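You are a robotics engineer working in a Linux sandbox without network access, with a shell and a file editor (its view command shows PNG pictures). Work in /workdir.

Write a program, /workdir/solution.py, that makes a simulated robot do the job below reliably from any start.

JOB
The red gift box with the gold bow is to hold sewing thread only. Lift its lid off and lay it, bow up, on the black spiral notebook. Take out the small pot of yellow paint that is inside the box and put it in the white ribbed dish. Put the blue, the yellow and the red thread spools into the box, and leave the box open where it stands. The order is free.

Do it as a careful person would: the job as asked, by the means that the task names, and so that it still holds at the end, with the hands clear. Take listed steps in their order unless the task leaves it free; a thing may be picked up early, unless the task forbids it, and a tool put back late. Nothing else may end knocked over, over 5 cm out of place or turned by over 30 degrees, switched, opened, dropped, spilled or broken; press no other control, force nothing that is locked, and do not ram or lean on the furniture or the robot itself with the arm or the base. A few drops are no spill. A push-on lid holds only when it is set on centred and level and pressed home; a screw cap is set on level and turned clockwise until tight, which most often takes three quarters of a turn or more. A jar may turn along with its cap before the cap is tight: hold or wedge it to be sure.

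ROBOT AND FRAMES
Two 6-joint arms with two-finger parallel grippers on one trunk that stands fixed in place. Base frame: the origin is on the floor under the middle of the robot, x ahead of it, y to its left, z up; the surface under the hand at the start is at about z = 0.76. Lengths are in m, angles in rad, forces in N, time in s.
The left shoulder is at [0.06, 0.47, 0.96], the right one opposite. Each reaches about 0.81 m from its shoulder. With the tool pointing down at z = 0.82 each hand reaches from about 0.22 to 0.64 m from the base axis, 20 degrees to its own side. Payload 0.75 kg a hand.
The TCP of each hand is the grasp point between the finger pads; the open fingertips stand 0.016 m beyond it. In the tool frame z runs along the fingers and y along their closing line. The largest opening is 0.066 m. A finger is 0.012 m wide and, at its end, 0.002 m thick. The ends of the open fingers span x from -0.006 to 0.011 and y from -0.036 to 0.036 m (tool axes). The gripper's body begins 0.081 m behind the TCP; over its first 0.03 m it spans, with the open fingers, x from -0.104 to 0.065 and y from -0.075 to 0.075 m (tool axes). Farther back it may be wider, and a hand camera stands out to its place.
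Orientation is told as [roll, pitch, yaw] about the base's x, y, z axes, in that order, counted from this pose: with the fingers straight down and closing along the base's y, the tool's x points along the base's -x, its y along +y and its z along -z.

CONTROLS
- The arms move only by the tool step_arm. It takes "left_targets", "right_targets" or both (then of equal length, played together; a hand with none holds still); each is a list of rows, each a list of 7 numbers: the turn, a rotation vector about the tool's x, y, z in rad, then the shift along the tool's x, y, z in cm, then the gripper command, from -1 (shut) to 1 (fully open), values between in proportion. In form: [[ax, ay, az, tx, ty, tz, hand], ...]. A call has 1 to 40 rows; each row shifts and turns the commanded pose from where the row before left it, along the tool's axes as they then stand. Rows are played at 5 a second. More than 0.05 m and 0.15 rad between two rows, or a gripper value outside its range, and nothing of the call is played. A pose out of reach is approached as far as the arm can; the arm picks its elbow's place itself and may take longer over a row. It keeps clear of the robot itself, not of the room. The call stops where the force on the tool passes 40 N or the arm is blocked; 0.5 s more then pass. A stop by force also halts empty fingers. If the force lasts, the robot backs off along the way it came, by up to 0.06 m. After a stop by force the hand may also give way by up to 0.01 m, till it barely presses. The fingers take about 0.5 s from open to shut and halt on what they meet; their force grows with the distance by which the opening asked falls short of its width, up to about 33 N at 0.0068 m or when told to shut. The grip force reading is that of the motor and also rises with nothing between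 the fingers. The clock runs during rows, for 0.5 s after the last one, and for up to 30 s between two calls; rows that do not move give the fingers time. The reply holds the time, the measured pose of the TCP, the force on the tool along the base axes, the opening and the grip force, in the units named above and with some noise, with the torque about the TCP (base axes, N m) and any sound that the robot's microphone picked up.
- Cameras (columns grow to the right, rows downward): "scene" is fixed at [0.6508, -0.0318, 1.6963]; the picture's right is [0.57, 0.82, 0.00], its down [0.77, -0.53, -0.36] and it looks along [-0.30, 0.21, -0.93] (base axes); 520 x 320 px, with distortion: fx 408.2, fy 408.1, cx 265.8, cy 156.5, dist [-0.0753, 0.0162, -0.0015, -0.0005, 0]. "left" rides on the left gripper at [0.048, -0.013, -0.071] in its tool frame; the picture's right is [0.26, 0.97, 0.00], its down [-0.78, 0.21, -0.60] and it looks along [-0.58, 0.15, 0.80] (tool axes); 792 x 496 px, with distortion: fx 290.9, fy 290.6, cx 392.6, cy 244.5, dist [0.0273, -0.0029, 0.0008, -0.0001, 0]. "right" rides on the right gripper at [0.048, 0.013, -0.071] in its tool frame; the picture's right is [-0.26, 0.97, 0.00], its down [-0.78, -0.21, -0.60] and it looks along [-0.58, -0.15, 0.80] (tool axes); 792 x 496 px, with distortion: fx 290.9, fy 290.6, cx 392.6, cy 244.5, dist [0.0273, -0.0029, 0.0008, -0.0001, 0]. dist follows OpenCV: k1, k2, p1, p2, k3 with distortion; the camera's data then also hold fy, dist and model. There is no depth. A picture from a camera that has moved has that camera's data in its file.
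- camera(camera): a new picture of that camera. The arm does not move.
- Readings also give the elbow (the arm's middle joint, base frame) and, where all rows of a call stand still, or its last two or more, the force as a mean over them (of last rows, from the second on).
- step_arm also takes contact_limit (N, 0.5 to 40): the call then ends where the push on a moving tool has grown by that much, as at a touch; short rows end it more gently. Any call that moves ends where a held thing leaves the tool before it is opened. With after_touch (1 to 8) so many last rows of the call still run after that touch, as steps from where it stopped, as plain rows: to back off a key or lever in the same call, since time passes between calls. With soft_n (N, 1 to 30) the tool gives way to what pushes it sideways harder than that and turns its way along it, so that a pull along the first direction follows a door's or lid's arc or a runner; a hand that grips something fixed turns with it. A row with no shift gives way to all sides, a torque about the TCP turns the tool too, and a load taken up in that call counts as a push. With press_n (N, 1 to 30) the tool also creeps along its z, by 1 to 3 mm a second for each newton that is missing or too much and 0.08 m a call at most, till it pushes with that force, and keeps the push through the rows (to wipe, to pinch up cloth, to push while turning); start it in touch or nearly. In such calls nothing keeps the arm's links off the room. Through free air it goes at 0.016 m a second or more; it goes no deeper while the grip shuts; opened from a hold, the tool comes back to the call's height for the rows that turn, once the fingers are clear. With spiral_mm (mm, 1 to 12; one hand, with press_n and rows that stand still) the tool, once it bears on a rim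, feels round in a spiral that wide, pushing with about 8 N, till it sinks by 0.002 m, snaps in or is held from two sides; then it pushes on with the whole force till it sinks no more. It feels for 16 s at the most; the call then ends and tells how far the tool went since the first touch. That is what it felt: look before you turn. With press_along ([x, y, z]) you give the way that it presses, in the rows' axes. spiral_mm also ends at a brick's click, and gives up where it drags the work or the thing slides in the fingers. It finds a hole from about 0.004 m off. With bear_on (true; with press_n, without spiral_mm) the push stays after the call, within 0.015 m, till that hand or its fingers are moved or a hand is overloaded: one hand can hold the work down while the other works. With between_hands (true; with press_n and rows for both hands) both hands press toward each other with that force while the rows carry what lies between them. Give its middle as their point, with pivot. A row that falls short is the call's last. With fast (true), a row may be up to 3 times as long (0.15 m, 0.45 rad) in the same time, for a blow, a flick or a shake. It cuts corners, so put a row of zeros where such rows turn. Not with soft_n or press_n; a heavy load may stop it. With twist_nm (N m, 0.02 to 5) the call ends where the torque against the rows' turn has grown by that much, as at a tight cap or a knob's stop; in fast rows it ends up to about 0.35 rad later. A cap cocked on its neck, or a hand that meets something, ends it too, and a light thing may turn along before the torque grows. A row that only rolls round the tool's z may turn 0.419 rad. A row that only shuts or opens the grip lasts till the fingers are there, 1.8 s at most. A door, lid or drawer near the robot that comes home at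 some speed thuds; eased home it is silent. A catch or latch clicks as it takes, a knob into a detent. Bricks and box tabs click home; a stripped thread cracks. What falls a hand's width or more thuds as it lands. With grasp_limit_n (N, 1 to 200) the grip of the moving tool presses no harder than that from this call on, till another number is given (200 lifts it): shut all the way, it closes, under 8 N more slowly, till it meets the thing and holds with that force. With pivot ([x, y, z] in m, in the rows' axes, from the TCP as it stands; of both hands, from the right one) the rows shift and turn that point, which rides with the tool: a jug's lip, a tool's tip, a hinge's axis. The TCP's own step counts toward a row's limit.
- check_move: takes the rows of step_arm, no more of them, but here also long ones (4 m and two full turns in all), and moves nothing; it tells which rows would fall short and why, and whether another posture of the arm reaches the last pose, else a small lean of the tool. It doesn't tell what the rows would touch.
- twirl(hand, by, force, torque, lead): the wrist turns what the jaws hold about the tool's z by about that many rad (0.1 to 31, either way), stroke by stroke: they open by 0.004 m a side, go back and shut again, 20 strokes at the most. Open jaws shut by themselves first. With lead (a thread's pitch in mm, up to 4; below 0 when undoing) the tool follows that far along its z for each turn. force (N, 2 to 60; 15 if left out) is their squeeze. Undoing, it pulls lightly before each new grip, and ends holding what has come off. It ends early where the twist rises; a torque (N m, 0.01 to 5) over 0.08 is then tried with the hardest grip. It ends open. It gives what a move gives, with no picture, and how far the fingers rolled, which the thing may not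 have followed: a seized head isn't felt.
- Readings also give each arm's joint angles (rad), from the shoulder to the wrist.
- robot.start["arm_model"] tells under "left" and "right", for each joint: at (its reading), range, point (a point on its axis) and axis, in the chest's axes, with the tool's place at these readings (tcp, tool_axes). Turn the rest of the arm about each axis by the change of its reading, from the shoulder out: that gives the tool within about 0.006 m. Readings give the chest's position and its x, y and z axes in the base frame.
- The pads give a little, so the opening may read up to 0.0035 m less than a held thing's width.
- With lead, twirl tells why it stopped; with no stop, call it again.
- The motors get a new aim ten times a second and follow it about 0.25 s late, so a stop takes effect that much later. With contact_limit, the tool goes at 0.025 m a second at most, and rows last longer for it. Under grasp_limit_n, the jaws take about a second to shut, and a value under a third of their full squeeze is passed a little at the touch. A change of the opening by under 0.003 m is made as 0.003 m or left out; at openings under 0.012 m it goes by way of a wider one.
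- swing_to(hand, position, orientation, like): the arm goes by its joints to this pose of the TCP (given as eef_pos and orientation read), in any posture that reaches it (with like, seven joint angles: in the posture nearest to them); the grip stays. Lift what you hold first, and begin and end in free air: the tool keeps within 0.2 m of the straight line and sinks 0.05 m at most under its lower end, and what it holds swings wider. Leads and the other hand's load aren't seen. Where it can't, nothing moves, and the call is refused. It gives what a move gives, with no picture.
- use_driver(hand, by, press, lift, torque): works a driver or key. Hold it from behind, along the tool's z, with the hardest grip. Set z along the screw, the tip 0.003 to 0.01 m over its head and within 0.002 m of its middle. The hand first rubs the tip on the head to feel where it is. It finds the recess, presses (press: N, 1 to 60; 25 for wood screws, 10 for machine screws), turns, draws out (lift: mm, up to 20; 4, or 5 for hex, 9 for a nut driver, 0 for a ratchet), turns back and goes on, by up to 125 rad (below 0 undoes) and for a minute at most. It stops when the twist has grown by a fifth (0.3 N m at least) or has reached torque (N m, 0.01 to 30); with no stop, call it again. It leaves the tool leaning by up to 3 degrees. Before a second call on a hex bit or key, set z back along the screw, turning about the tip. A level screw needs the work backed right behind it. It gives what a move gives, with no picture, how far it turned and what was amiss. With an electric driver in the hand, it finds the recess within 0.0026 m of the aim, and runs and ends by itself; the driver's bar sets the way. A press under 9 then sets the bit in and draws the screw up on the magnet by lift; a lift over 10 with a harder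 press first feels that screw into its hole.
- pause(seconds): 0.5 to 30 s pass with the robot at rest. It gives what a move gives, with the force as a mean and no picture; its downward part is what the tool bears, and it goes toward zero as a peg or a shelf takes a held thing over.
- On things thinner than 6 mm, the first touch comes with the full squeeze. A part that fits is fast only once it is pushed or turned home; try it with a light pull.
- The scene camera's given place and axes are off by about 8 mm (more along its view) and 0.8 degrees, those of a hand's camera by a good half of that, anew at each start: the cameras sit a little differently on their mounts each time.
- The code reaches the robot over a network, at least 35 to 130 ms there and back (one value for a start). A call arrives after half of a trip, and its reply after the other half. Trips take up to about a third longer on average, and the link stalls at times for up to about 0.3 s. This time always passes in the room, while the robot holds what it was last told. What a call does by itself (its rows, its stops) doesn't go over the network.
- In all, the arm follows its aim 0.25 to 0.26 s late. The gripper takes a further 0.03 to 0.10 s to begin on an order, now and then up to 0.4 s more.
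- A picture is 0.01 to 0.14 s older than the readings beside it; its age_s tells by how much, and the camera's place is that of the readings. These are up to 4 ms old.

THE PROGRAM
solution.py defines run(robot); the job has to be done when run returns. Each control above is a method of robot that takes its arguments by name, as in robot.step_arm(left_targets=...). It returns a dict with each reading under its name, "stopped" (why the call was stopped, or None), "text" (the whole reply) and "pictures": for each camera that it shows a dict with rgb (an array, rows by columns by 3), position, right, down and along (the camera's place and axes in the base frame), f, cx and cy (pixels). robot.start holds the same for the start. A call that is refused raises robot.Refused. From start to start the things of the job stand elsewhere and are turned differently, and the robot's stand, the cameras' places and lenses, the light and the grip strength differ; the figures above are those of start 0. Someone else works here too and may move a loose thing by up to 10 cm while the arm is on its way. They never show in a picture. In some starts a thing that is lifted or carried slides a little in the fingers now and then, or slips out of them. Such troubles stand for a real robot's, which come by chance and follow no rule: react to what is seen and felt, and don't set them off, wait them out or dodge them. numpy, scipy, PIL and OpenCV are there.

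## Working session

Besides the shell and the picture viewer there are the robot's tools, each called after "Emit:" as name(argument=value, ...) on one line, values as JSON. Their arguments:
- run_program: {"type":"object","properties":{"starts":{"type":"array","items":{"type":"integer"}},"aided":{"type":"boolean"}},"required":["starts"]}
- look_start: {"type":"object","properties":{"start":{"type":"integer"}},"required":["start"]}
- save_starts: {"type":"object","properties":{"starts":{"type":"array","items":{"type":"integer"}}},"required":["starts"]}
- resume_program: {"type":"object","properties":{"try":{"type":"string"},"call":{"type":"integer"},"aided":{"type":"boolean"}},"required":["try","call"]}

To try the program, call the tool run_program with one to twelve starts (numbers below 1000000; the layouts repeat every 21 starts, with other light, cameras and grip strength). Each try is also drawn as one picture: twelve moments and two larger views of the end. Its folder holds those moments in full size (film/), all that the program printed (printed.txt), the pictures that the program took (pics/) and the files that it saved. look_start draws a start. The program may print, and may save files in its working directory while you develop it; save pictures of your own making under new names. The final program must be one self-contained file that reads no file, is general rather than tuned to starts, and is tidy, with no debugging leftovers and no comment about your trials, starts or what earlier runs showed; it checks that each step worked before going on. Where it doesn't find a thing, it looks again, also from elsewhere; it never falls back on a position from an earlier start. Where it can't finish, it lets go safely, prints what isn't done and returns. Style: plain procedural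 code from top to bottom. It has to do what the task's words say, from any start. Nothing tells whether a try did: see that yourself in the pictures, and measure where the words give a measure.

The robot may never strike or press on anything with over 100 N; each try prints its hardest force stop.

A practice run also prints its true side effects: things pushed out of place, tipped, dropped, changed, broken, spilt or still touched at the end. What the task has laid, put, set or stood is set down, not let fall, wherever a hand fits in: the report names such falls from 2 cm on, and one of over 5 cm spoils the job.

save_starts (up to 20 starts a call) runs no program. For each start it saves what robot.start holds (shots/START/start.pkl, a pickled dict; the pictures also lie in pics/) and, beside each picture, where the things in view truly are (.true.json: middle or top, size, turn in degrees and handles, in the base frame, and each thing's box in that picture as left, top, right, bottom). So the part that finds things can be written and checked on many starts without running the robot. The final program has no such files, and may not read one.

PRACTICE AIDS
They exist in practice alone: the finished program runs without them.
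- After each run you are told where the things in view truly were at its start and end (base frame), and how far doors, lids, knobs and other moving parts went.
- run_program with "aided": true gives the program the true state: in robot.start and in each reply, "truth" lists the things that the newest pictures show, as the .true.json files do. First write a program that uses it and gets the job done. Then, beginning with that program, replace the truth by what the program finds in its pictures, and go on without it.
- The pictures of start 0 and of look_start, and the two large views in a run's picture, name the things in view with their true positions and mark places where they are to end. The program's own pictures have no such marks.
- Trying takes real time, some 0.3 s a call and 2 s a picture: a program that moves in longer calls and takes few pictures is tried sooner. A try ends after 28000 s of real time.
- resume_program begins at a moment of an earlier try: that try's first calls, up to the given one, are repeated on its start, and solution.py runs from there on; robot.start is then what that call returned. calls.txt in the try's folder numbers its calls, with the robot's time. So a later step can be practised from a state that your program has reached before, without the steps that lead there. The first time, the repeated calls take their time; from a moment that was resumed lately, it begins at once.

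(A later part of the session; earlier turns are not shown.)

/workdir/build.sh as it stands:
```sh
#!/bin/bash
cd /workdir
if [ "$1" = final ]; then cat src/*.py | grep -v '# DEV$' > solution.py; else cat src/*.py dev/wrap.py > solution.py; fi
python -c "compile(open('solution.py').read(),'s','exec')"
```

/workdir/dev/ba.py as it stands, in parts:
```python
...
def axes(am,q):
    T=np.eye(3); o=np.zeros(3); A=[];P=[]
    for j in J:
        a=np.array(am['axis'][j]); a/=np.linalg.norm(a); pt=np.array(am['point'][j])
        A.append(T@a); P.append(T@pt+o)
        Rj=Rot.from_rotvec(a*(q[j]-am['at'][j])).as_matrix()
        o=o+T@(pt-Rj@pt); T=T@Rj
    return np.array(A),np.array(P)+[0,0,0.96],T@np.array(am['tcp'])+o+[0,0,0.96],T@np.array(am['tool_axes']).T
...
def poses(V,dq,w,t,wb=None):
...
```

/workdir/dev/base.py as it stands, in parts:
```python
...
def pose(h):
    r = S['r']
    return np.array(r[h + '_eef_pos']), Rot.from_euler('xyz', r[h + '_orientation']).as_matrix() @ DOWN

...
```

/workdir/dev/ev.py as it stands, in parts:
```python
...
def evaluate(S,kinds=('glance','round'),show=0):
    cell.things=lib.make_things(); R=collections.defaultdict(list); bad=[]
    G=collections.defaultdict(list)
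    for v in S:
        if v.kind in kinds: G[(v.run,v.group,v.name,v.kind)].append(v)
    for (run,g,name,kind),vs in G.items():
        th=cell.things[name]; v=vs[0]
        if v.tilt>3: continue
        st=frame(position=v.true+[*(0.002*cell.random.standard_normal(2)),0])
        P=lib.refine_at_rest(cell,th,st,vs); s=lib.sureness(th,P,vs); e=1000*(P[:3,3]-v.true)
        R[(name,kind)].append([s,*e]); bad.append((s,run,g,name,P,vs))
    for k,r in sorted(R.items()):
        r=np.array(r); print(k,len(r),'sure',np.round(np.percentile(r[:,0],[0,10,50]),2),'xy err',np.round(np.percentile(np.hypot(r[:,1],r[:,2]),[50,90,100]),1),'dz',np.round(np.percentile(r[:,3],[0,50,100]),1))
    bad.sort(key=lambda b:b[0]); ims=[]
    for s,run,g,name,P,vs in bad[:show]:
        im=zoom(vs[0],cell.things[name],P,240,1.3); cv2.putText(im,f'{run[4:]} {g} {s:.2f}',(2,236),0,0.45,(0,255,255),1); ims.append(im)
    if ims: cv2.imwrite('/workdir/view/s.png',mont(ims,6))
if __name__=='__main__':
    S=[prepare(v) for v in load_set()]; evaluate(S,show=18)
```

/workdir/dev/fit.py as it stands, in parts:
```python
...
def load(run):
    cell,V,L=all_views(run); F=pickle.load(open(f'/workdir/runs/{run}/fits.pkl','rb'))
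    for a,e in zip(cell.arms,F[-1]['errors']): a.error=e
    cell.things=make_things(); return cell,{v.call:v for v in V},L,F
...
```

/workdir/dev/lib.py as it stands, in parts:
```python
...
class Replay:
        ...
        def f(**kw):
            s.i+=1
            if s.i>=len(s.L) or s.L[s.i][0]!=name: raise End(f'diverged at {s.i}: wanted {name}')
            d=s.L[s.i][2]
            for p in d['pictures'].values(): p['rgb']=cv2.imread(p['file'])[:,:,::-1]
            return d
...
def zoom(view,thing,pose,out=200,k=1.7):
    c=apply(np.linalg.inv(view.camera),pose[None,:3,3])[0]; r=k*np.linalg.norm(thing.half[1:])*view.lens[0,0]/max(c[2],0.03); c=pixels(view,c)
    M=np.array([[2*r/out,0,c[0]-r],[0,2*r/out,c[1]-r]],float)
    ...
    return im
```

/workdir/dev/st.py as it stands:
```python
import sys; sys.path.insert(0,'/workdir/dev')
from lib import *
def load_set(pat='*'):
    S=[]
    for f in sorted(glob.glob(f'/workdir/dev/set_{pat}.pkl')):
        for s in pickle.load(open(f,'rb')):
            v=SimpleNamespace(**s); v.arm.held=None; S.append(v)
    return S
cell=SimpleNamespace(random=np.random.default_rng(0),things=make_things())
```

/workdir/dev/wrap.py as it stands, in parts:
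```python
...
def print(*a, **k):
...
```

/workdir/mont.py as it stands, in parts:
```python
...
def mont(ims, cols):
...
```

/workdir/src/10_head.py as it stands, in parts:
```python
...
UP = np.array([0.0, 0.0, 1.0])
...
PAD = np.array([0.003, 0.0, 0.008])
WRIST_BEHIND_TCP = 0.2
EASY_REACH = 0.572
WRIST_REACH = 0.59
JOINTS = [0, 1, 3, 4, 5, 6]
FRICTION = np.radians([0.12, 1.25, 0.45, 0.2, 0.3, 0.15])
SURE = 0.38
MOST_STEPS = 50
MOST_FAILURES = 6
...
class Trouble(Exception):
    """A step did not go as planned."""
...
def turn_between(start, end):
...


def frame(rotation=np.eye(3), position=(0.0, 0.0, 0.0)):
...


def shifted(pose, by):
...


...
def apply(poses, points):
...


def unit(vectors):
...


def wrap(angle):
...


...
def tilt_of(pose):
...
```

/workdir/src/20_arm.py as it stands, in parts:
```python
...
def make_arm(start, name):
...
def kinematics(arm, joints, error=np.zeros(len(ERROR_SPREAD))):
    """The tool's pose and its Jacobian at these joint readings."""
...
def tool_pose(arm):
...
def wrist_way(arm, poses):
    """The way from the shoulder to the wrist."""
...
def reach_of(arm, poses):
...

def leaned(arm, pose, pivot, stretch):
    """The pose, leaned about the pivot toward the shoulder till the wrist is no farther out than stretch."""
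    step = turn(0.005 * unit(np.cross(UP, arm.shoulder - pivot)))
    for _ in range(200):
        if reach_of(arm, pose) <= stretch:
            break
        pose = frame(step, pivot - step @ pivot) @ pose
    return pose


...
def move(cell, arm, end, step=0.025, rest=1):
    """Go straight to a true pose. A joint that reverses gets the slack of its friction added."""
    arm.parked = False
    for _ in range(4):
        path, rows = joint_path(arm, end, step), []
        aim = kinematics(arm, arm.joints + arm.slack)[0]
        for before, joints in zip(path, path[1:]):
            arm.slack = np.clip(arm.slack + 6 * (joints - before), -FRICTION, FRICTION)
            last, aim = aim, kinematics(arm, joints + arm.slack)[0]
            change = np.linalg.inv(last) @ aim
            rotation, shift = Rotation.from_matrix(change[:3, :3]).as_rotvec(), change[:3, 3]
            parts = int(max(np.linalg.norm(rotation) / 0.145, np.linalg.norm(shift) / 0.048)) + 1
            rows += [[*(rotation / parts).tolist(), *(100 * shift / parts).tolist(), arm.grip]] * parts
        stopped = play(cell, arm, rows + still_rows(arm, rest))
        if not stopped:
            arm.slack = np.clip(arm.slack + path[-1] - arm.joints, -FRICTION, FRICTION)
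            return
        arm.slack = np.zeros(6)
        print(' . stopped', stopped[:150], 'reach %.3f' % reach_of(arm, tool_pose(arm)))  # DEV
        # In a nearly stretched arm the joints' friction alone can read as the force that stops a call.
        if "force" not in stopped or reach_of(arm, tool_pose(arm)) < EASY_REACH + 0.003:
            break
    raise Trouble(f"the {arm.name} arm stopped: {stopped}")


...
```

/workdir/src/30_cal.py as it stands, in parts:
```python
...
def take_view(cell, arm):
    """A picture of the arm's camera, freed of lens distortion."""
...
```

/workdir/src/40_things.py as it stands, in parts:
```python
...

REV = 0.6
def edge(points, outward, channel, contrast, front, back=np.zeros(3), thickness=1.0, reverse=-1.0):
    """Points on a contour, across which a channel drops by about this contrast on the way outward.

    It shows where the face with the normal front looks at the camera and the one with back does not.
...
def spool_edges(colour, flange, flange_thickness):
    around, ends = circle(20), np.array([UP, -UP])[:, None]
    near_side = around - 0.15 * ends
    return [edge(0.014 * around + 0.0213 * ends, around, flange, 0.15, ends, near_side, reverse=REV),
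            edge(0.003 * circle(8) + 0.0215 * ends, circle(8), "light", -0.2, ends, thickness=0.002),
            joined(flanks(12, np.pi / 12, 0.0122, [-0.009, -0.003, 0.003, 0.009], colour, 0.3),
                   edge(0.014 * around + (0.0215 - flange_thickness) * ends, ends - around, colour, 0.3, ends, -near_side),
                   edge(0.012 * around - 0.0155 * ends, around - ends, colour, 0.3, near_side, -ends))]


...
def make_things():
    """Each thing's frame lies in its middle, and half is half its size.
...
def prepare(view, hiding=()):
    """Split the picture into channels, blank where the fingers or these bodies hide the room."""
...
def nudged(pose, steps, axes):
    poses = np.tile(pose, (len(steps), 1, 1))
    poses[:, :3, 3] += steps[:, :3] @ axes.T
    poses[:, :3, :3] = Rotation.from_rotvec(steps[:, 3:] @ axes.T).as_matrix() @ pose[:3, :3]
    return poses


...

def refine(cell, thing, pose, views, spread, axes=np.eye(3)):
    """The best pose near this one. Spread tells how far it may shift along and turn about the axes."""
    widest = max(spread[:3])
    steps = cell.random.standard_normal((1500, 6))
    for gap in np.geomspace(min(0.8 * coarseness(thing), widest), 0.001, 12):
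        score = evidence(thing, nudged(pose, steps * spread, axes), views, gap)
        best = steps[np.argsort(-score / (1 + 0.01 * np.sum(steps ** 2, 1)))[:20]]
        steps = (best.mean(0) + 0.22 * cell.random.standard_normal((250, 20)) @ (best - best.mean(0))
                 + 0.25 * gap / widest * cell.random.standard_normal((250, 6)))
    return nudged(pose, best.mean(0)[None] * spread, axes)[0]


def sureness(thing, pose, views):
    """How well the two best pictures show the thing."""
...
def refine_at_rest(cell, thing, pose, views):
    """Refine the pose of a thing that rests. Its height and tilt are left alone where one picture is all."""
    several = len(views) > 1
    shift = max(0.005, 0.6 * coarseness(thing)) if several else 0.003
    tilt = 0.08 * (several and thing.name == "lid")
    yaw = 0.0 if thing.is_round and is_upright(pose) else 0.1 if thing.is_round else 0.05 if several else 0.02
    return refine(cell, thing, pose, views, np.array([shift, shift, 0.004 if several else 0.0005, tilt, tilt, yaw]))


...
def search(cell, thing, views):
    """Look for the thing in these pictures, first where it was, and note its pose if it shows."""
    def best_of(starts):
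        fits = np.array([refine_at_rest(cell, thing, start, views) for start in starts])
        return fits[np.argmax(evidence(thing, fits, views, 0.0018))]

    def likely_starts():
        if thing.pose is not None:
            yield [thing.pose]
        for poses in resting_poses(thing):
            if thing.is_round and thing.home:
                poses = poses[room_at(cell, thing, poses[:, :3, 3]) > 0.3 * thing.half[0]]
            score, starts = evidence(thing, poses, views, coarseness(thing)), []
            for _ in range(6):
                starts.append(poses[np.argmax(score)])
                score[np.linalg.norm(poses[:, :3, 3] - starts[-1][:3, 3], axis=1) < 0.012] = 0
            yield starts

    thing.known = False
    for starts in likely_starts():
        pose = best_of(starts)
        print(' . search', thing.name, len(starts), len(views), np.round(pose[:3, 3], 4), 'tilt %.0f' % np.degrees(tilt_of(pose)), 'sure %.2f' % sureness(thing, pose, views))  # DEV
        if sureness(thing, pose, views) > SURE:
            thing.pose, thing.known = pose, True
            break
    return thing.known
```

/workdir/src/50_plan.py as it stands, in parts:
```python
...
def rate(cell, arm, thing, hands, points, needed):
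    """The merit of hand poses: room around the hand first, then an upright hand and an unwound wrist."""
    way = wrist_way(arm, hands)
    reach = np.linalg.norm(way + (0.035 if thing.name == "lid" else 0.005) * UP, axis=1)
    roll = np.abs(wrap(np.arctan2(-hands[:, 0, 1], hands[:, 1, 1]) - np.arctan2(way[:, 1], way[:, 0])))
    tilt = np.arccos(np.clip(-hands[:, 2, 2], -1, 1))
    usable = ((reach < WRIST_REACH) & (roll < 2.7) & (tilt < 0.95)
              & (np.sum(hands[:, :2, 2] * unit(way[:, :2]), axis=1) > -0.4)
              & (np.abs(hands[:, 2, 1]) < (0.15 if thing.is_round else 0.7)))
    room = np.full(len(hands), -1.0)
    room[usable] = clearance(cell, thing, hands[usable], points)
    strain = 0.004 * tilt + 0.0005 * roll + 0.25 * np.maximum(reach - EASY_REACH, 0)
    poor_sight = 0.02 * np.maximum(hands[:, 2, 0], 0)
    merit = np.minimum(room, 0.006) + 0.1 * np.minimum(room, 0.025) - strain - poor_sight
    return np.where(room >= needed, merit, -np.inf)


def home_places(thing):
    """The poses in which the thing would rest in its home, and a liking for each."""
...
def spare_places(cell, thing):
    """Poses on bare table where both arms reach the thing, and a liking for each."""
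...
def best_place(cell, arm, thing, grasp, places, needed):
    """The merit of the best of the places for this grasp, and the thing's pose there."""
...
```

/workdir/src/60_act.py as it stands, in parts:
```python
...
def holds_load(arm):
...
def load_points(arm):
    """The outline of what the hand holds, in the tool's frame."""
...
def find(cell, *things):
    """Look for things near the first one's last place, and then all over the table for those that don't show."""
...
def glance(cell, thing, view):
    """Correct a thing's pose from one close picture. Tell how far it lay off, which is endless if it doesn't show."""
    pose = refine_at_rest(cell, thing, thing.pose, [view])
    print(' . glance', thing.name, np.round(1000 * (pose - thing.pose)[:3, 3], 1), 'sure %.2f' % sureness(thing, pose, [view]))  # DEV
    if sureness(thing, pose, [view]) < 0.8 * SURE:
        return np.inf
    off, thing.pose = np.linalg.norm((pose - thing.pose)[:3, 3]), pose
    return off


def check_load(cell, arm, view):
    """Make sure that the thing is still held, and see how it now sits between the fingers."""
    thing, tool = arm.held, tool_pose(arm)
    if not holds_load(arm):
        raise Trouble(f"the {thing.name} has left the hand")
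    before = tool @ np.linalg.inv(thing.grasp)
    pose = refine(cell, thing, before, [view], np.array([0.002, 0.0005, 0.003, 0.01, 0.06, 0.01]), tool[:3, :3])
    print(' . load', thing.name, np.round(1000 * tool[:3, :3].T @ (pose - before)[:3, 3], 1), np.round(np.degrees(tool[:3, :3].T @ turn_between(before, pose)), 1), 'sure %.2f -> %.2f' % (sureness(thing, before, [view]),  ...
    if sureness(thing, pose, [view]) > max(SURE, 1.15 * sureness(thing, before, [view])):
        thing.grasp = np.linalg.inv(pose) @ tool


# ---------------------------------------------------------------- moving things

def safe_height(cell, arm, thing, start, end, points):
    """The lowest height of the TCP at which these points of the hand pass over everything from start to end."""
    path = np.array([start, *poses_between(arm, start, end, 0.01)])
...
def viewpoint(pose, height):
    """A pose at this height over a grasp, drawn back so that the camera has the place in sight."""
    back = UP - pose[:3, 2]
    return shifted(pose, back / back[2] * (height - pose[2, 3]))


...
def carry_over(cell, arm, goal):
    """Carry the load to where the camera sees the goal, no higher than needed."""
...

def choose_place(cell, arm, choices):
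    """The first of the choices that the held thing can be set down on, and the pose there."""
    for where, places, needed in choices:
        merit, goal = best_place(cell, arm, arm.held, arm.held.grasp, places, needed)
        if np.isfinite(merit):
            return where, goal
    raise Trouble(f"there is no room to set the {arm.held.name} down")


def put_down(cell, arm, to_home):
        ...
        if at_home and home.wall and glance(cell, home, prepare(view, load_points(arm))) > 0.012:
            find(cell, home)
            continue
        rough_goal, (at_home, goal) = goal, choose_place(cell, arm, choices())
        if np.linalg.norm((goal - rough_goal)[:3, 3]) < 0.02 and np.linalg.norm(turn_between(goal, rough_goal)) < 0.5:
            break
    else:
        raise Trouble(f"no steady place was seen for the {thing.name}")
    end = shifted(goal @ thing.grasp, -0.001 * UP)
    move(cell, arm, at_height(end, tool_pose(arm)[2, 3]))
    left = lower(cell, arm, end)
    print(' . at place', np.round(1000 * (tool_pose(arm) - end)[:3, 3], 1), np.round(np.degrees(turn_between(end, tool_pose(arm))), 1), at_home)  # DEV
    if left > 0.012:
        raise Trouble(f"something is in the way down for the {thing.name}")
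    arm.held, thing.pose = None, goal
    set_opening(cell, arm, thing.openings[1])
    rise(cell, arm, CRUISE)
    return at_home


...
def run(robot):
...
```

```bash
cd /workdir && python - <<'EOF'
def sub(path, old, new):
    s = open(path).read()
    assert s.count(old) == 1, (path, old, s.count(old))
    open(path, 'w').write(s.replace(old, new))
T='src/40_things.py'
sub(T,'''    poses = np.tile(pose, (len(steps), 1, 1))
    poses[:, :3, 3] += steps[:, :3] @ axes.T
    poses[:, :3, :3] = Rotation.from_rotvec(steps[:, 3:] @ axes.T).as_matrix() @ pose[:3, :3]
    return poses
''','''    """The pose after each of these shifts along and turns about the axes of a frame."""
    moves = np.tile(np.eye(4), (len(steps), 1, 1))
    moves[:, :3, 3], moves[:, :3, :3] = steps[:, :3], Rotation.from_rotvec(steps[:, 3:]).as_matrix()
    return axes @ moves @ (np.linalg.inv(axes) @ pose)
''')
sub(T,'''def refine(cell, thing, pose, views, spread, axes=np.eye(3)):
    """The best pose near this one. Spread tells how far it may shift along and turn about the axes."""
    widest = max(spread[:3])
''','''def refine(cell, thing, pose, views, spread, axes):
    """The best pose near this one. Spread tells how far it may shift along and turn about the axes."""
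    widest = max(spread[:3])
    finest = min(0.001, FINE * min(np.linalg.norm((view.camera - pose)[:3, 3]) for view in views))
''')
sub(T,'widest), 0.001, 12)','widest), finest, 12)')
sub(T,'score / (1 + 0.01 * np','score / (1 + PRIOR * np')
sub(T,'''    return refine(cell, thing, pose, views, np.array([shift, shift, 0.004 if several else 0.0005, tilt, tilt, yaw]))''',
'''    spread = np.array([shift, shift, 0.004 if several else 0.0005, tilt, tilt, yaw])
    return refine(cell, thing, pose, views, spread, frame(position=pose[:3, 3]))''')
sub(T,'REV = 0.6\n','REV = 0.6\nFINE = 0.005\nPRIOR = 0.01\n')
EOF
cat > dev/evh.py <<'EOF'
from st import *
import lib, collections
def axes_of(tool):
    y=tool[:3,1]; x=unit(np.cross(y,-UP)); return frame(np.transpose([x,y,np.cross(x,y)]),apply(tool,PAD[None])[0])
def run_(S,spread,verbose=False):
    ims=[]; cell.things=lib.make_things(); E=collections.defaultdict(list); first={}
    for v in S:
        th=cell.things[v.name]; tool=kinematics(v.arm,v.joints,v.arm.error)[0]; A=axes_of(tool)
        # start as assumed at the grasp
        key=(v.run,v.name,v.arm.name,round(v.width,3))
        if key not in first or v.call-first[key][0]>14 : first[key]=(v.call,np.linalg.inv(tool)@v.start)
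        first[key]=(v.call,first[key][1]); st=tool@first[key][1]
        Ps=[lib.refine(cell,th,st if k==0 else lib.nudged(st,np.array([[0,0,-0.008,0,0.12*cell.random.choice([-1,1]),0]]),A)[0],[v],np.array(spread),A) for k in range(2)]
        for k,P in enumerate([st]+Ps):
            e=1000*A[:3,:3].T@(P[:3,3]-v.true); t=np.degrees(tilt_of(P)); t=min(t,180-t)
            E[(v.name=='pot',k)].append([e[0],e[2],t-v.tilt])
        e=np.array(E[(v.name=='pot',1)][-1])
        if verbose and (np.abs(e[:2]).max()>4 or abs(e[2])>5):
            print(v.run[4:],v.call,v.name,'start',np.round(E[(v.name=='pot',0)][-1]),'fit',np.round(e),v.tilt,'sure',np.round([lib.sureness(th,P,[v]) for P in [st]+Ps],2))
            im=zoom(v,th,Ps[0],240,1.3); cv2.putText(im,f'{v.run[4:]} {v.call}',(2,236),0,0.45,(0,255,255),1); ims.append(im)
    for pot in (False,True):
        print('  pot' if pot else '  spool',*[' | %s rms %s max %s'%(n,np.round(np.sqrt(np.mean(np.square(E[(pot,k)]),0)),1),np.round(np.abs(E[(pot,k)]).max(0))) for k,n in enumerate(('none','fit','slid'))])
    if ims: cv2.imwrite('/workdir/view/s.png',mont(ims[:24],6))
if __name__=='__main__':
    S=[prepare(v) for v in load_set() if v.kind=='held']
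    for fine,prior in ((0.012,0.01),(0.005,0.01),(0.005,0.03),(0.003,0.03)):
        lib.FINE,lib.PRIOR=fine,prior; print(fine,prior); run_(S,[0.001,0.0005,0.006,0.005,0.08,0.005])
EOF
cd dev && python evh.py
```

```text
0.012 0.01
  spool  | none rms [1.9 3.  1.8] max [ 5. 11.  7.]  | fit rms [1.8 1.8 2.1] max [5. 6. 5.]  | slid rms [1.9 1.9 2.5] max [5. 6. 6.]
  pot  | none rms [1.7 4.6 2.9] max [ 3. 17. 12.]  | fit rms [2.  3.5 4.9] max [ 5. 14. 17.]  | slid rms [2.7 6.1 8.9] max [ 7. 28. 20.]
0.005 0.01
  spool  | none rms [1.9 3.  1.8] max [ 5. 11.  7.]  | fit rms [1.8 1.8 2. ] max [5. 5. 6.]  | slid rms [1.7 1.7 2.4] max [4. 5. 7.]
  pot  | none rms [1.7 4.6 2.9] max [ 3. 17. 12.]  | fit rms [2.  4.  3.8] max [ 4. 14. 11.]  | slid rms [2.1 4.5 6.9] max [ 4. 22. 17.]
0.005 0.03
  spool  | none rms [1.9 3.  1.8] max [ 5. 11.  7.]  | fit rms [1.8 1.7 1.8] max [5. 3. 5.]  | slid rms [1.9 1.8 3.1] max [5. 4. 7.]
  pot  | none rms [1.7 4.6 2.9] max [ 3. 17. 12.]  | fit rms [1.9 3.8 1.7] max [ 4. 14.  5.]  | slid rms [2.2 5.6 5.7] max [ 4. 28. 17.]
0.003 0.03
  spool  | none rms [1.9 3.  1.8] max [ 5. 11.  7.]  | fit rms [1.7 1.7 1.8] max [5. 4. 5.]  | slid rms [1.8 1.7 2.8] max [5. 4. 7.]
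  pot  | none rms [1.7 4.6 2.9] max [ 3. 17. 12.]  | fit rms [1.9 3.6 3.4] max [ 4. 15. 11.]  | slid rms [2.3 5.9 6.6] max [ 6. 29. 17.]
```

```bash
cd /workdir/dev && python - <<'EOF'
from evh import *
S=[prepare(v) for v in load_set() if v.kind=='held' and v.name=='pot']
lib.FINE,lib.PRIOR=0.005,0.02
run_(S,[0.001,0.0005,0.006,0.005,0.08,0.005],True)
EOF
```

```text
start0 101 pot start [ 2. -4. -1.] fit [ 2.  8. 12.] 2 sure [0.36 0.45 0.42]
start1 100 pot start [1. 2. 0.] fit [ 0.  5. -0.] 2 sure [0.37 0.38 0.52]
start17 95 pot start [  2. -17. -10.] fit [ 1. -1. -7.] 10 sure [0.09 0.65 0.21]
start17 101 pot start [  1. -16.  -3.] fit [  2. -14.   2.] 8 sure [0.1  0.38 0.34]
start3 102 pot start [-2.  1.  0.] fit [-5.  6. -7.] 8 sure [0.41 0.39 0.42]
start5 101 pot start [ 1.  2. -0.] fit [1. 4. 2.] 1 sure [0.52 0.43 0.51]
numpy/_core/fromnumeric.py:3860: RuntimeWarning: Mean of empty slice.
  return _methods._mean(a, axis=axis, dtype=dtype,
numpy/_core/_methods.py:144: RuntimeWarning: invalid value encountered in scalar divide
  ret = ret.dtype.type(ret / rcount)
Traceback (most recent call last):
  File "<stdin>", line 4, in <module>
  File "/workdir/dev/evh.py", line 22, in run_
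    print('  pot' if pot else '  spool',*[' | %s rms %s max %s'%(n,np.round(np.sqrt(np.mean(np.square(E[(pot,k)]),0)),1),np.round(np.abs(E[(pot,k)]).max(0))) for k,n in enumerate(('none','fit','slid'))])
                                                                                                                                  ~~~~~~~~~~~~~~~~~~~~~~^^^
ValueError: zero-size array to reduction operation maximum which has no identity
```

View /workdir/view/s.png

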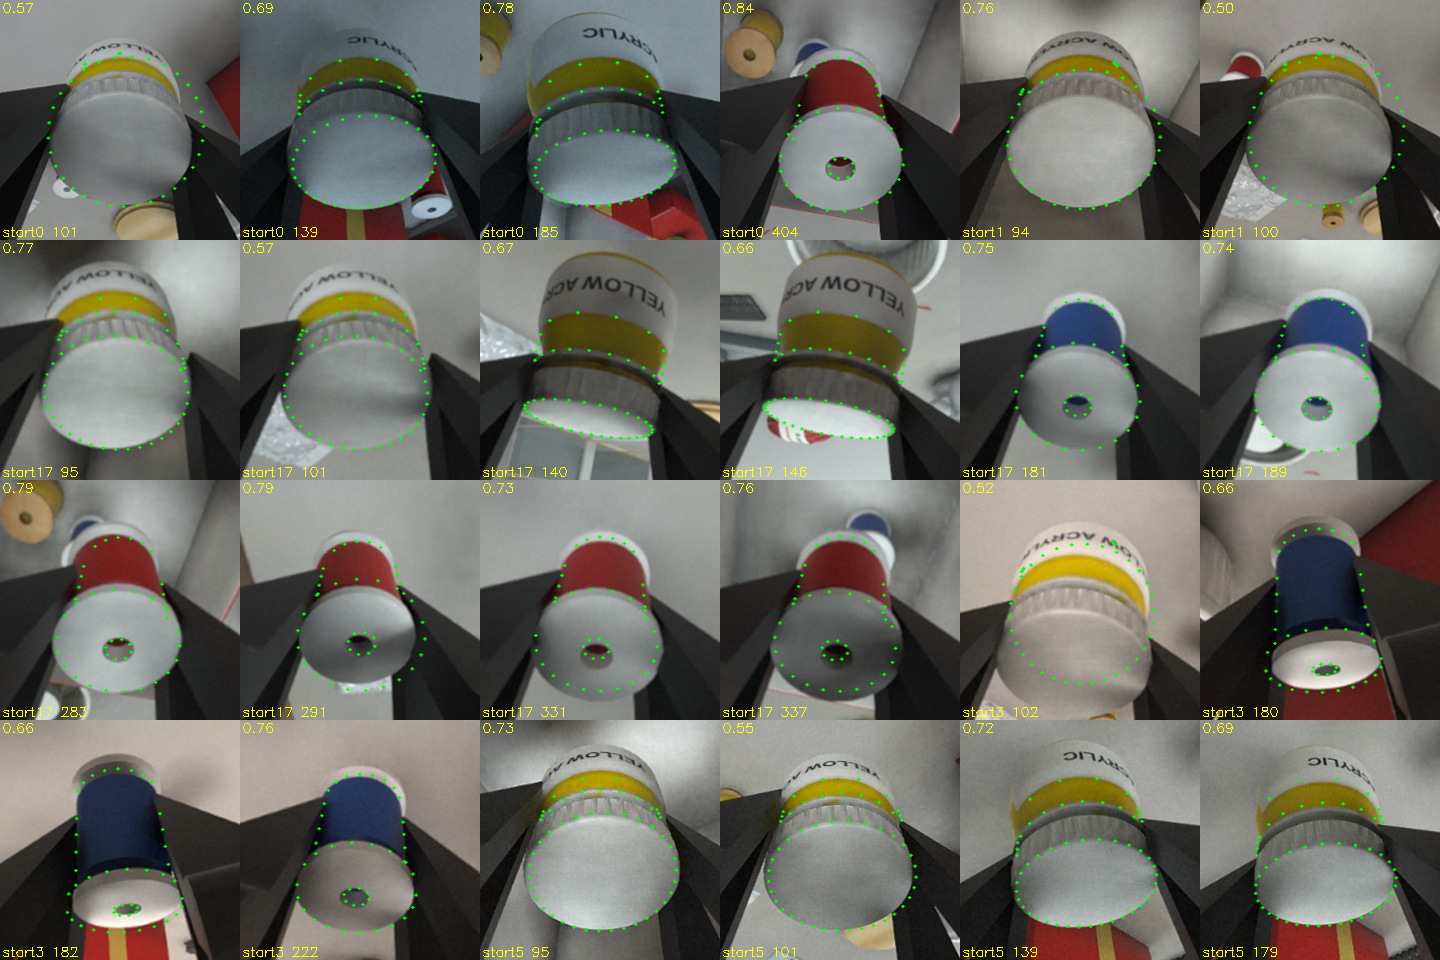

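```bash
cd /workdir && cat > dev/hist.py <<'EOF'
"""when did the static things move"""
import sys,pickle,numpy as np
for run in sys.argv[1:]:
    L=pickle.load(open(f'/workdir/runs/{run}/log.pkl','rb')); last={}; s=run
    for i,(n,a,d) in enumerate(L):
        if n not in('camera','start'): continue
        for t in d.get('truth') or []:
            if t['name'] in('spare gift box','bead dish','sketchbook') and 'centre' in t:
                p=np.array([*t['centre'][:2],t['yaw']])
                if t['name'] in last and (np.abs(p-last[t['name']][1])[:2].max()>0.0015 or abs(p[2]-last[t['name']][1][2])>1.5):
                    s+=f"\n   {t['name']} between {last[t['name']][0]} and {i}: {np.round((p-last[t['name']][1])*[1000,1000,1])}"
                last[t['name']]=(i,p)
    print(s)
EOF
python dev/hist.py 011_start{0,1,3,5,9,17}; grep -n "" runs/011_start17/notes.txt | sed -n '7,42p' | cut -c1-110
```

```text
011_start0
   spare gift box between 39 and 49: [-3.  1.  0.]
011_start1
   spare gift box between 30 and 51: [ 0.  2. -3.]
011_start3
   spare gift box between 38 and 48: [-3.  4. -3.]
011_start5
011_start9
   spare gift box between 463 and 476: [ 3. -2.  0.]
011_start17
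   spare gift box between 146 and 159: [-8.  4. -7.]
7:[30]  . plan lid left home 0.004 tilt 12 hold 0.0270
8:[32]  . glance lid [ 0.2  0.7 -0.1] sure 0.74
9:[39]  . glance lid [ 0.  -0.3 -0. ] sure 0.72
10:[43]  . at grasp [-0.3  0.4 -0.5] [0.1 0.1 0.1]
11:[44]  . width 0.0147
12:[49]  . load lid [ 0.   0.  -0.2] [-0.1 -1.   0.2] sure 0.60 -> 0.63 w 0.0147
13:[52]  . load lid [ 0.1 -0.4 -1.5] [ 0.2 -4.4  0. ] sure 0.41 -> 0.56 w 0.0147
14:[59]  . at place [ 2.1 -0.7  4.6] [-0.3 -0.5  0.1] True
15:[70]  . search lid 1 3 [0.4456 0.2838 0.7864] tilt 1 sure 0.77
16:[70]  . search notebook 1 3 [0.4422 0.2832 0.7654] tilt 0 sure 0.50
17:[76]  . search box 1 3 [0.5036 0.1063 0.8081] tilt 0 sure 0.76
18:[76]  . search pot 1 3 [0.5043 0.1063 0.7858] tilt 0 sure 0.56
19:[76]  . plan pot left spare 0.004 tilt 3 hold 0.0050
20:[79]  . glance pot [-0.3  0.1  0.3] sure 0.44
21:[86]  . glance pot [ 1.1  0.1 -0.1] sure 0.51
22:[89]  . at grasp [-3.4  2.3 -5.5] [0.4 0.7 0.1]
23:[90]  . width 0.0393
24:[95]  . load pot [ 1.6 -0.3 11.3] [-0.4  4.5  0. ] sure 0.02 -> 0.46 w 0.0391
25:[101]  . load pot [-1.8  0.   5.7] [0.4 1.1 0.3] sure 0.06 -> 0.31 w 0.0391
26:[108]  . at place [-0.1 -2.8  5.9] [-0.9 -0.2 -0.5] False
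27:[119]  . search pot 1 3 [ 0.2842 -0.0535  0.7815] tilt 0 sure 0.56
28:[119]  . plan pot left home 0.0005 tilt 42 hold 0.0160
29:[122]  . glance pot [ 0.1 -0.5  0.2] sure 0.55
30:[130]  . glance pot [0.9 1.2 0.2] sure 0.50
31:[134]  . at grasp [-0.2  0.3 -1.6] [ 0.2 -0.1 -0.1]
32:[135]  . width 0.0398
33:[140]  . load pot [-1.3 -0.  -0.3] [ 0.3 -0.7 -0.2] sure 0.28 -> 0.69 w 0.0398
34:[146]  . load pot [-0.3 -0.5  1.6] [ 0.  -0.8  0.3] sure 0.53 -> 0.67 w 0.0396
35:[146]  . glance dish [-1.1  0.3  0.1] sure 0.78
36:[152]  . at place [-0.   0.1  1.5] [ 0.7 -0.5 -0.9] True
37:[163]  . search pot 1 3 [0.6333 0.0736 0.7912] tilt 0 sure 0.70
38:[163]  . search dish 1 3 [0.6341 0.073  0.784 ] tilt 0 sure 0.93
39:[163]  . plan blue spool left home 0.004 tilt -0 hold 0.0040
40:[166]  . glance blue spool [ 0.6  0.2 -0. ] sure 0.39
41:[173]  . glance blue spool [-0.   0.5 -0.2] sure 0.49
42:[175]  . at grasp [-0.7  0.9  0.6] [0.3 0.  0.1]
```

```bash
cd /workdir && cat dev/t4.py; python - <<'EOF'
import sys; sys.path.insert(0,'/workdir/dev')
from lib import *
L=pickle.load(open('/workdir/runs/011_start17/log.pkl','rb'))
a=make_arm(L[0][2],'left'); print(a.points, a.at, np.linalg.norm(np.diff(a.points,axis=0),axis=1))
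E=[]
for run in ('011_start17','011_start1'):
  L=pickle.load(open(f'/workdir/runs/{run}/log.pkl','rb'))
  for n,args,d in L[1::3]:
    for h in ('left','right'):
        if h+'_targets' not in args: continue
        a=make_arm(L[0][2],h); q=np.array(d[h+'_joint angles'])[JOINTS]; P=kinematics(a,q)[0]
        way=wrist_way(a,P); reach=np.linalg.norm(way); side=unit(np.cross(UP,way)); f=unit(way)*reach/2/0.306+np.cross(side,unit(way))*np.sqrt(1-(reach/2/0.306)**2)
        z=P[:3,2]; hinge=unit(np.cross(f,z)); j6=np.arctan2(hinge@P[:3,0],hinge@P[:3,1])
        E.append([q[4],np.arccos(f@z)-q[4],q[5],j6,q[3],z@np.cross(side,f)])
E=np.array(E); print(np.round(E[::9],2))
EOF
```

```text
import sys,time; sys.path.insert(0,'/workdir/dev')
from lib import *
from tr import truth
cell,V,L=calibrated('009_start8')
for v in V: v.channels['light']=v.channels['light']*0
cell.overview=V[:14]
def desc(arm,H):
    return '%s y%4.0f t%3.0f'%(arm.name[0],np.degrees(np.arctan2(-H[0,1],H[1,1])),np.degrees(np.arcsin(-H[2,0])))
os.chdir('/workdir')
for s in eval(sys.argv[1]):
    cell.things=th=make_things(); sp=['blue spool','yellow spool','red spool']
    for t in truth(s):
        if t['name'] in NAMES and 'centre' in t:
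            n=NAMES[t['name']]; P=true_pose(t,n)
            if n=='spool': n=sp.pop(0)
            th[n].pose=P; th[n].known=True
    th['box'].pose=at_height(th['lid'].pose,0.8085); th['box'].known=True
    th['pot'].pose=at_height(th['lid'].pose,0.7865); th['pot'].known=True
    out=[]; t0=time.time()
    for t in list(th.values())[:5]:
        for leg in range(3):
            for k,(_,places,need) in enumerate(options(cell,t)):
                plan=best_grasp(cell,t,places,need)
                if plan: break
            if not plan: out.append(t.name+' NO PLAN'); break
            arm,tn,g=plan; H=t.pose@tn@g
            m,P=best_place(cell,arm,t,g,places,need)
            c=[1000*clearance(cell,t,X[None],hand_points(arm,w))[0] for X,w in zip((H,P@g),t.openings)]
            home=np.linalg.norm((P-t.home.pose)[:2,3])<0.06
            out.append(f'{t.name[:3]} {desc(arm,H)} h{1000*(g@[*PAD,1])[2]:.0f} c{c[0]:.0f}>{c[1]:.1f} y{np.degrees(np.arctan2(-(P@g)[0,1],(P@g)[1,1])):.0f} '+(str(np.round(1000*(P-t.home.pose)[:2,3]).astype(int)) if home else 'R'+str(np.round(P[:2,3],2))))
            if not home: out[-1]=f'{t.name[:3]} {desc(arm,H)} c{c[0]:.0f} R'
            if t.name=='lid': out.pop()
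            t.pose=P; t.relayed=True
            if home: break
    print(s,'%.0fs'%(time.time()-t0),' | '.join(out))
[[0.06   0.47   0.912 ]
 [0.06   0.47   0.96  ]
 [0.1521 0.4265 1.2484]
 [0.3329 0.3411 1.2447]
 [0.4233 0.2985 1.2429]
 [0.4222 0.2991 1.1382]] [ 0.441   0.1435  1.4457 -0.0012  1.5652  0.4395] [0.048  0.3059 0.2    0.1    0.1047]
[[ 1.49  0.01  0.35 -0.35  0.    1.  ]
 [ 1.37 -0.02 -0.91  0.92  0.22  0.95]
 [ 1.34 -0.03 -0.05  0.05  0.06  0.96]
 [ 1.06 -0.02  0.12 -0.12  0.06  0.86]
 [ 0.36 -0.    1.08 -1.09 -0.73  0.26]
 [ 1.12 -0.01  0.02 -0.02  0.05  0.89]
 [ 1.06 -0.03 -0.23  0.24  0.14  0.85]
 [ 1.09 -0.02 -1.1   1.11  0.35  0.82]
 [ 1.5  -0.02 -0.98  0.98  0.03  1.  ]
 [ 1.34 -0.03  0.08 -0.08  0.05  0.97]
 [ 1.5  -0.02 -0.74  0.74  0.13  0.99]
 [ 0.89 -0.    1.02 -1.03 -0.45  0.7 ]
 [ 0.34  0.01 -0.34  0.33  0.2   0.34]
 [ 1.29 -0.03  0.55 -0.55 -0.08  0.95]
 [ 0.02 -0.    0.36  0.37 -0.41  0.02]
 [ 1.55 -0.02  0.02 -0.03 -0.04  1.  ]
 [ 0.02 -0.    0.56  0.58 -0.61  0.01]
 [ 1.42 -0.01  0.83 -0.83 -0.1   0.98]]
```

```bash
cd /workdir && python - <<'EOF'
def sub(path, old, new):
    s = open(path).read()
    assert s.count(old) == 1, (path, old, s.count(old))
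    open(path, 'w').write(s.replace(old, new))
sub('src/10_head.py','WRIST_BEHIND_TCP = 0.2\n','LINK = 0.306\nWRIST_BEHIND_TCP = 0.2\n')
R='src/20_arm.py'
sub(R,'''def leaned(''','''def wrist_angles(arm, poses):
    """The sine of the wrist's bend down from the forearm's line, and its roll."""
    way = wrist_way(arm, poses)
    side, share = unit(np.cross(UP, way)), np.minimum(reach_of(arm, poses) / (2 * LINK), 1)[:, None]
    forearm = share * unit(way) + np.sqrt(1 - share ** 2) * np.cross(side, unit(way))
    hinge = np.cross(forearm, poses[:, :3, 2])
    return np.sum(hinge * side, 1), np.abs(np.arctan2(*np.einsum("ni,nij->jn", hinge, poses[:, :3, :2])))


def leaned(''')
sub(R,'''            arm.slack = np.clip(arm.slack + path[-1] - arm.joints, -FRICTION, FRICTION)
''','')
P='src/50_plan.py'
sub(P,'''    roll = np.abs(wrap(np.arctan2(-hands[:, 0, 1], hands[:, 1, 1]) - np.arctan2(way[:, 1], way[:, 0])))
''','''    bend, roll = wrist_angles(arm, hands)
''')
sub(P,'(roll < 2.7) & (tilt','(bend > 0.2) & (roll < 2.2) & (tilt')
T='src/40_things.py'
s=open(T).read()
s=s.replace('REV = 0.6\nFINE = 0.005\nPRIOR = 0.01\n','').replace('reverse=REV','reverse=0.6').replace('FINE *','0.005 *').replace('PRIOR *','0.02 *')
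open(T,'w').write(s)
sub(T,'''            yield [thing.pose]
''','''            yield [thing.pose], STILL_SURE
''')
sub(T,'            yield starts\n','            yield starts, SURE\n')
sub(T,'for starts in likely_starts():','for starts, needed in likely_starts():')
sub(T,'if sureness(thing, pose, views) > SURE:','if sureness(thing, pose, views) > needed:')
sub('src/10_head.py','SURE = 0.38\n','SURE = 0.42\nSTILL_SURE = 0.3\n')
A='src/60_act.py'
sub(A,'< 0.8 * SURE:','< STILL_SURE:')
s=open(A).read()
i=s.index('def check_load'); j=s.index('# ---------------------------------------------------------------- moving')
s=s[:i]+'''def check_load(cell, arm, view):
    """Make sure that the thing is still held, and see whether it has slid down or swung between the pads."""
    thing, tool = arm.held, tool_pose(arm)
    if not holds_load(arm):
        raise Trouble(f"the {thing.name} has left the hand")
    level = unit(np.cross(UP, tool[:3, 1]))
    pads = frame(np.transpose([level, tool[:3, 1], np.cross(level, tool[:3, 1])]), apply(tool, PAD[None])[0])
    before = tool @ np.linalg.inv(thing.grasp)
    pose = refine(cell, thing, before, [view], np.array([0.001, 0.0005, 0.006, 0.005, 0.08, 0.005]), pads)
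    print(' . load', thing.name, np.round(1000 * pads[:3, :3].T @ (pose - before)[:3, 3], 1), np.round(np.degrees(pads[:3, :3].T @ turn_between(before, pose)), 1), 'sure %.2f -> %.2f' % (sureness(thing, before, [view]), sureness(thing, pose, [view])), 'w', arm.width)  # DEV
    if sureness(thing, pose, [view]) > max(SURE, 1.4 * sureness(thing, before, [view])):
        rights_itself = thing.is_round and np.linalg.norm(turn_between(before, pose)) < 0.2
        thing.grasp = np.linalg.inv(frame(before[:3, :3], pose[:3, 3]) if rights_itself else pose) @ tool


'''+s[j:]
i=s.index('def choose_place'); j=s.index('    end = shifted(goal @ thing.grasp')
s=s[:i]+'''def is_near(poses, pose):
    return np.abs((poses - pose)[..., :3, :] * [1, 1, 1, 20]).max(axis=(-2, -1)) < 0.35


def choose_place(cell, arm, to_home, earlier):
    """Whether the held thing can go home, and the pose to set it down in, near the earlier choice if that serves."""
    thing = arm.held
    for at_home in [True] * (to_home and thing.home.known) + [False]:
        poses, liking = home_places(thing) if at_home else spare_places(cell, thing)
        places = poses, liking + 0.02 * is_near(poses, earlier)
        merit, goal = best_place(cell, arm, thing, thing.grasp, places, 0.0 if at_home else 0.002)
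        if np.isfinite(merit):
            return at_home, goal
    raise Trouble(f"there is no room to set the {thing.name} down")


def put_down(cell, arm, to_home):
    """Set the held thing down in its home or on a spare place. Tell which it was."""
    thing, home = arm.held, arm.held.home
    at_home, goal = choose_place(cell, arm, to_home, np.eye(4))
    for _ in range(4):
        carry_over(cell, arm, goal)
        view = take_view(cell, arm)
        check_load(cell, arm, prepare(view))
        moved = at_home and home.wall and glance(cell, home, prepare(view, load_points(arm))) > 0.012
        if moved:
            find(cell, home)
        earlier = goal
        at_home, goal = choose_place(cell, arm, to_home, earlier)
        if is_near(goal, earlier) and not moved:
            break
    else:
        raise Trouble(f"no steady place was seen for the {thing.name}")
'''+s[j:]
s=s.replace('if left > 0.012:','if left > 0.02:').replace('back = UP - pose[:3, 2]','back = 0.6 * UP - pose[:3, 2]')
open(A,'w').write(s)
EOF
sed -i "s/cell,V,L=calibrated('009_start8')/cell,V,L=calibrated('009_start8')/" dev/t4.py; time python dev/t4.py "range(21)"
```

```text
0 14s pot l y -45 t  3 c5 R | pot r y  60 t 24 h16 c31>5.8 y40 [0 0] | blu r y  46 t -0 c18 R | blu l y -35 t -0 h4 c19>10.5 y-90 [0 8] | yel l y -89 t 12 h4 c17>6.1 y-0 [40  0] | red l y -25 t 12 h4 c18>6.1 y-90 [  0 -40]
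1 12s pot l y  -0 t  6 c5 R | pot r y  95 t 42 h16 c27>4.1 y40 [0 0] | blu r y  49 t -0 c16 R | blu l y -55 t  3 h4 c18>9.8 y-0 [-8  0] | yel r y  40 t -0 c18 R | yel l y -55 t 15 h8 c22>8.8 y-0 [32  0] | red l y -63 t 18 h8 c21>7.0 y-90 [  0 -40]
2 16s pot l y -45 t  3 c5 R | pot r y  60 t 24 h16 c30>5.8 y40 [0 0] | blu r y  46 t -0 c18 R | blu l y -35 t -0 h4 c19>10.5 y-90 [0 8] | yel r y  45 t -0 c18 R | yel l y -55 t 12 h4 c18>6.1 y-0 [40  0] | red l y -51 t 15 h8 c21>8.8 y-90 [  0 -40]
3 16s pot l y  -0 t 15 c5 R | pot r y  75 t 36 h16 c31>5.5 y40 [0 0] | blu r y  56 t 21 c16 R | blu l y -55 t 12 h8 c22>7.6 y-0 [-16   0] | yel r y  40 t -0 c18 R | yel l y -50 t 15 h8 c22>5.0 y-0 [16  8] | red l y -51 t 18 h8 c21>5.0 y-90 [ -8 -32]
4 15s pot l y -45 t  3 c5 R | pot r y  65 t 24 h16 c27>5.8 y40 [0 0] | blu l y -17 t -0 h4 c18>10.5 y-90 [0 8] | yel r y  47 t -0 c18 R | yel l y -60 t 12 h4 c18>6.1 y-0 [40  0] | red l y -59 t 12 h4 c18>6.1 y-90 [  0 -40]
5 12s pot l y -45 t  3 c5 R | pot r y  55 t 24 h16 c31>5.8 y40 [0 0] | blu l y -66 t 21 h8 c20>5.1 y-0 [40  0] | yel l y -66 t 21 h8 c21>5.1 y-90 [  0 -40] | red l y -61 t -0 h4 c18>6.0 y-90 [ 0 32]
6 12s pot l y -45 t  3 c5 R | pot r y  60 t 36 h16 c31>5.5 y45 [0 0] | blu l y -37 t -0 h4 c18>9.0 y-0 [24  0] | yel l y -56 t  6 h4 c18>7.4 y-90 [  0 -32] | red l y  10 t -0 h4 c18>6.0 y-90 [ 0 32]
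7 14s pot l y -45 t  3 c5 R | pot r y  55 t 36 h16 c28>5.5 y45 [0 0] | blu l y -57 t -0 h4 c18>9.0 y-0 [24  0] | yel l y -63 t 18 h8 c21>7.0 y-90 [  0 -40] | red r y  48 t -0 c18 R | red l y -55 t -0 h4 c19>6.0 y-90 [ 0 32]
8 13s pot l y -45 t  3 c5 R | pot r y  60 t 21 h12 c27>5.3 y45 [0 0] | blu l y -55 t 12 h4 c18>6.3 y-0 [32  0] | yel r y  33 t -0 c18 R | yel l y -60 t -0 h4 c19>10.5 y-0 [-8  0] | red l y   2 t 12 h4 c17>6.1 y-90 [  0 -40]
9 12s pot l y -45 t  3 c5 R | pot r y  55 t 24 h16 c31>5.8 y40 [0 0] | blu r y  44 t -0 c18 R | blu l y -35 t -0 h4 c19>10.5 y-90 [0 8] | yel l y -68 t 12 h4 c18>6.1 y-0 [40  0] | red r y  41 t -0 c18 R | red l y -55 t 12 h4 c18>6.1 y-90 [  0 -40]
10 9s pot l y -45 t  3 c5 R | pot r y  65 t 24 h16 c31>5.8 y40 [0 0] | blu l y -61 t  6 h4 c18>8.8 y-0 [16  0] | yel r y  39 t -0 c18 R | yel l y -60 t  3 h4 c18>9.8 y-0 [-24   0] | red l y -28 t -0 h4 c18>6.0 y-90 [ 0 32]
11 8s pot l y -45 t  3 c5 R | pot r y  50 t 24 h16 c24>5.8 y40 [0 0] | blu l y -60 t -0 h4 c18>10.5 y-90 [0 8] | yel l y -60 t 21 h8 c21>5.1 y-0 [40  0] | red l y -68 t 12 h4 c18>6.1 y-90 [  0 -40]
12 11s pot l y -45 t  3 c5 R | pot r y  60 t 24 h16 c31>5.8 y40 [0 0] | blu l y -84 t 15 h8 c5>8.8 y-0 [40  0] | yel r y  27 t -0 c18 R | yel l y -60 t -0 h4 c19>10.5 y-0 [-8  0] | red l y -28 t 12 h4 c18>6.1 y-90 [  0 -40]
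13 14s pot l y -45 t  3 c5 R | pot r y  55 t 24 h16 c31>5.8 y40 [0 0] | blu r y  49 t -0 c18 R | blu l y -35 t -0 h4 c19>10.5 y-90 [0 8] | yel r y  28 t -0 c18 R | yel l y -55 t 12 h4 c18>6.1 y-0 [40  0] | red l y -56 t 12 h4 c18>6.1 y-90 [  0 -40]
14 17s pot l y -45 t  3 c5 R | pot r y  55 t 24 h16 c25>5.8 y40 [0 0] | blu r y  51 t -0 c18 R | blu l y -35 t -0 h4 c19>10.5 y-90 [0 8] | yel r y  39 t -0 c18 R | yel l y -35 t 12 h4 c18>6.1 y-0 [40  0] | red l y -66 t 12 h4 c18>6.1 y-90 [  0 -40]
15 14s pot l y -45 t  3 c5 R | pot r y  65 t 24 h16 c26>5.8 y40 [0 0] | blu l y -61 t  6 h4 c18>8.8 y-0 [16  0] | yel r y  47 t -0 c18 R | yel l y -65 t -0 h4 c19>10.5 y-0 [-24   0] | red l y -45 t -0 h4 c18>6.0 y-90 [ 0 32]
16 10s pot l y -45 t  3 c5 R | pot r y  65 t 24 h16 c25>5.8 y40 [0 0] | blu l y -65 t  9 h4 c18>7.7 y-0 [24  0] | yel l y -82 t 15 h8 c17>8.8 y-90 [  0 -40] | red l y -61 t -0 h4 c18>6.0 y-90 [ 0 32]
17 12s pot l y -45 t  3 c5 R | pot l y   0 t 51 h12 c28>0.7 y-7 [0 0] | blu l y -60 t -0 h4 c18>10.5 y-90 [0 8] | yel l y -67 t 18 h8 c7>7.0 y-0 [40  0] | red l y -54 t 12 h4 c18>6.1 y-90 [  0 -40]
18 17s pot l y -45 t  3 c5 R | pot r y  60 t 24 h16 c31>5.8 y40 [0 0] | blu r y  43 t 12 c8 R | blu l y -35 t -0 h4 c19>10.5 y-90 [0 8] | yel l y -64 t 12 h4 c18>6.1 y-0 [40  0] | red r y  49 t -0 c18 R | red l y -55 t 12 h4 c18>6.1 y-90 [  0 -40]
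19 9s pot l y  -0 t 18 h12 c5>5.9 y-56 [0 0] | blu l y  -0 t  6 h4 c18>8.8 y-0 [16  0] | yel r y  46 t -0 c18 R | yel l y -60 t -0 h4 c19>10.5 y-0 [-24   0] | red l y -60 t -0 h4 c18>6.0 y-90 [ 0 32]
20 13s pot l y -45 t  3 c5 R | pot r y  55 t 30 h16 c31>5.7 y43 [0 0] | blu r y  59 t -0 c18 R | blu l y -35 t -0 h4 c19>10.5 y-90 [0 8] | yel r y  46 t -0 c18 R | yel l y -55 t 12 h4 c18>6.1 y-0 [40  0] | red l y -61 t 12 h4 c18>6.1 y-90 [  0 -40]
real	4m34.690s
user	4m25.360s
sys	0m0.481s
```

```bash
cd /workdir && ./build.sh
```

```text
(no output)
```

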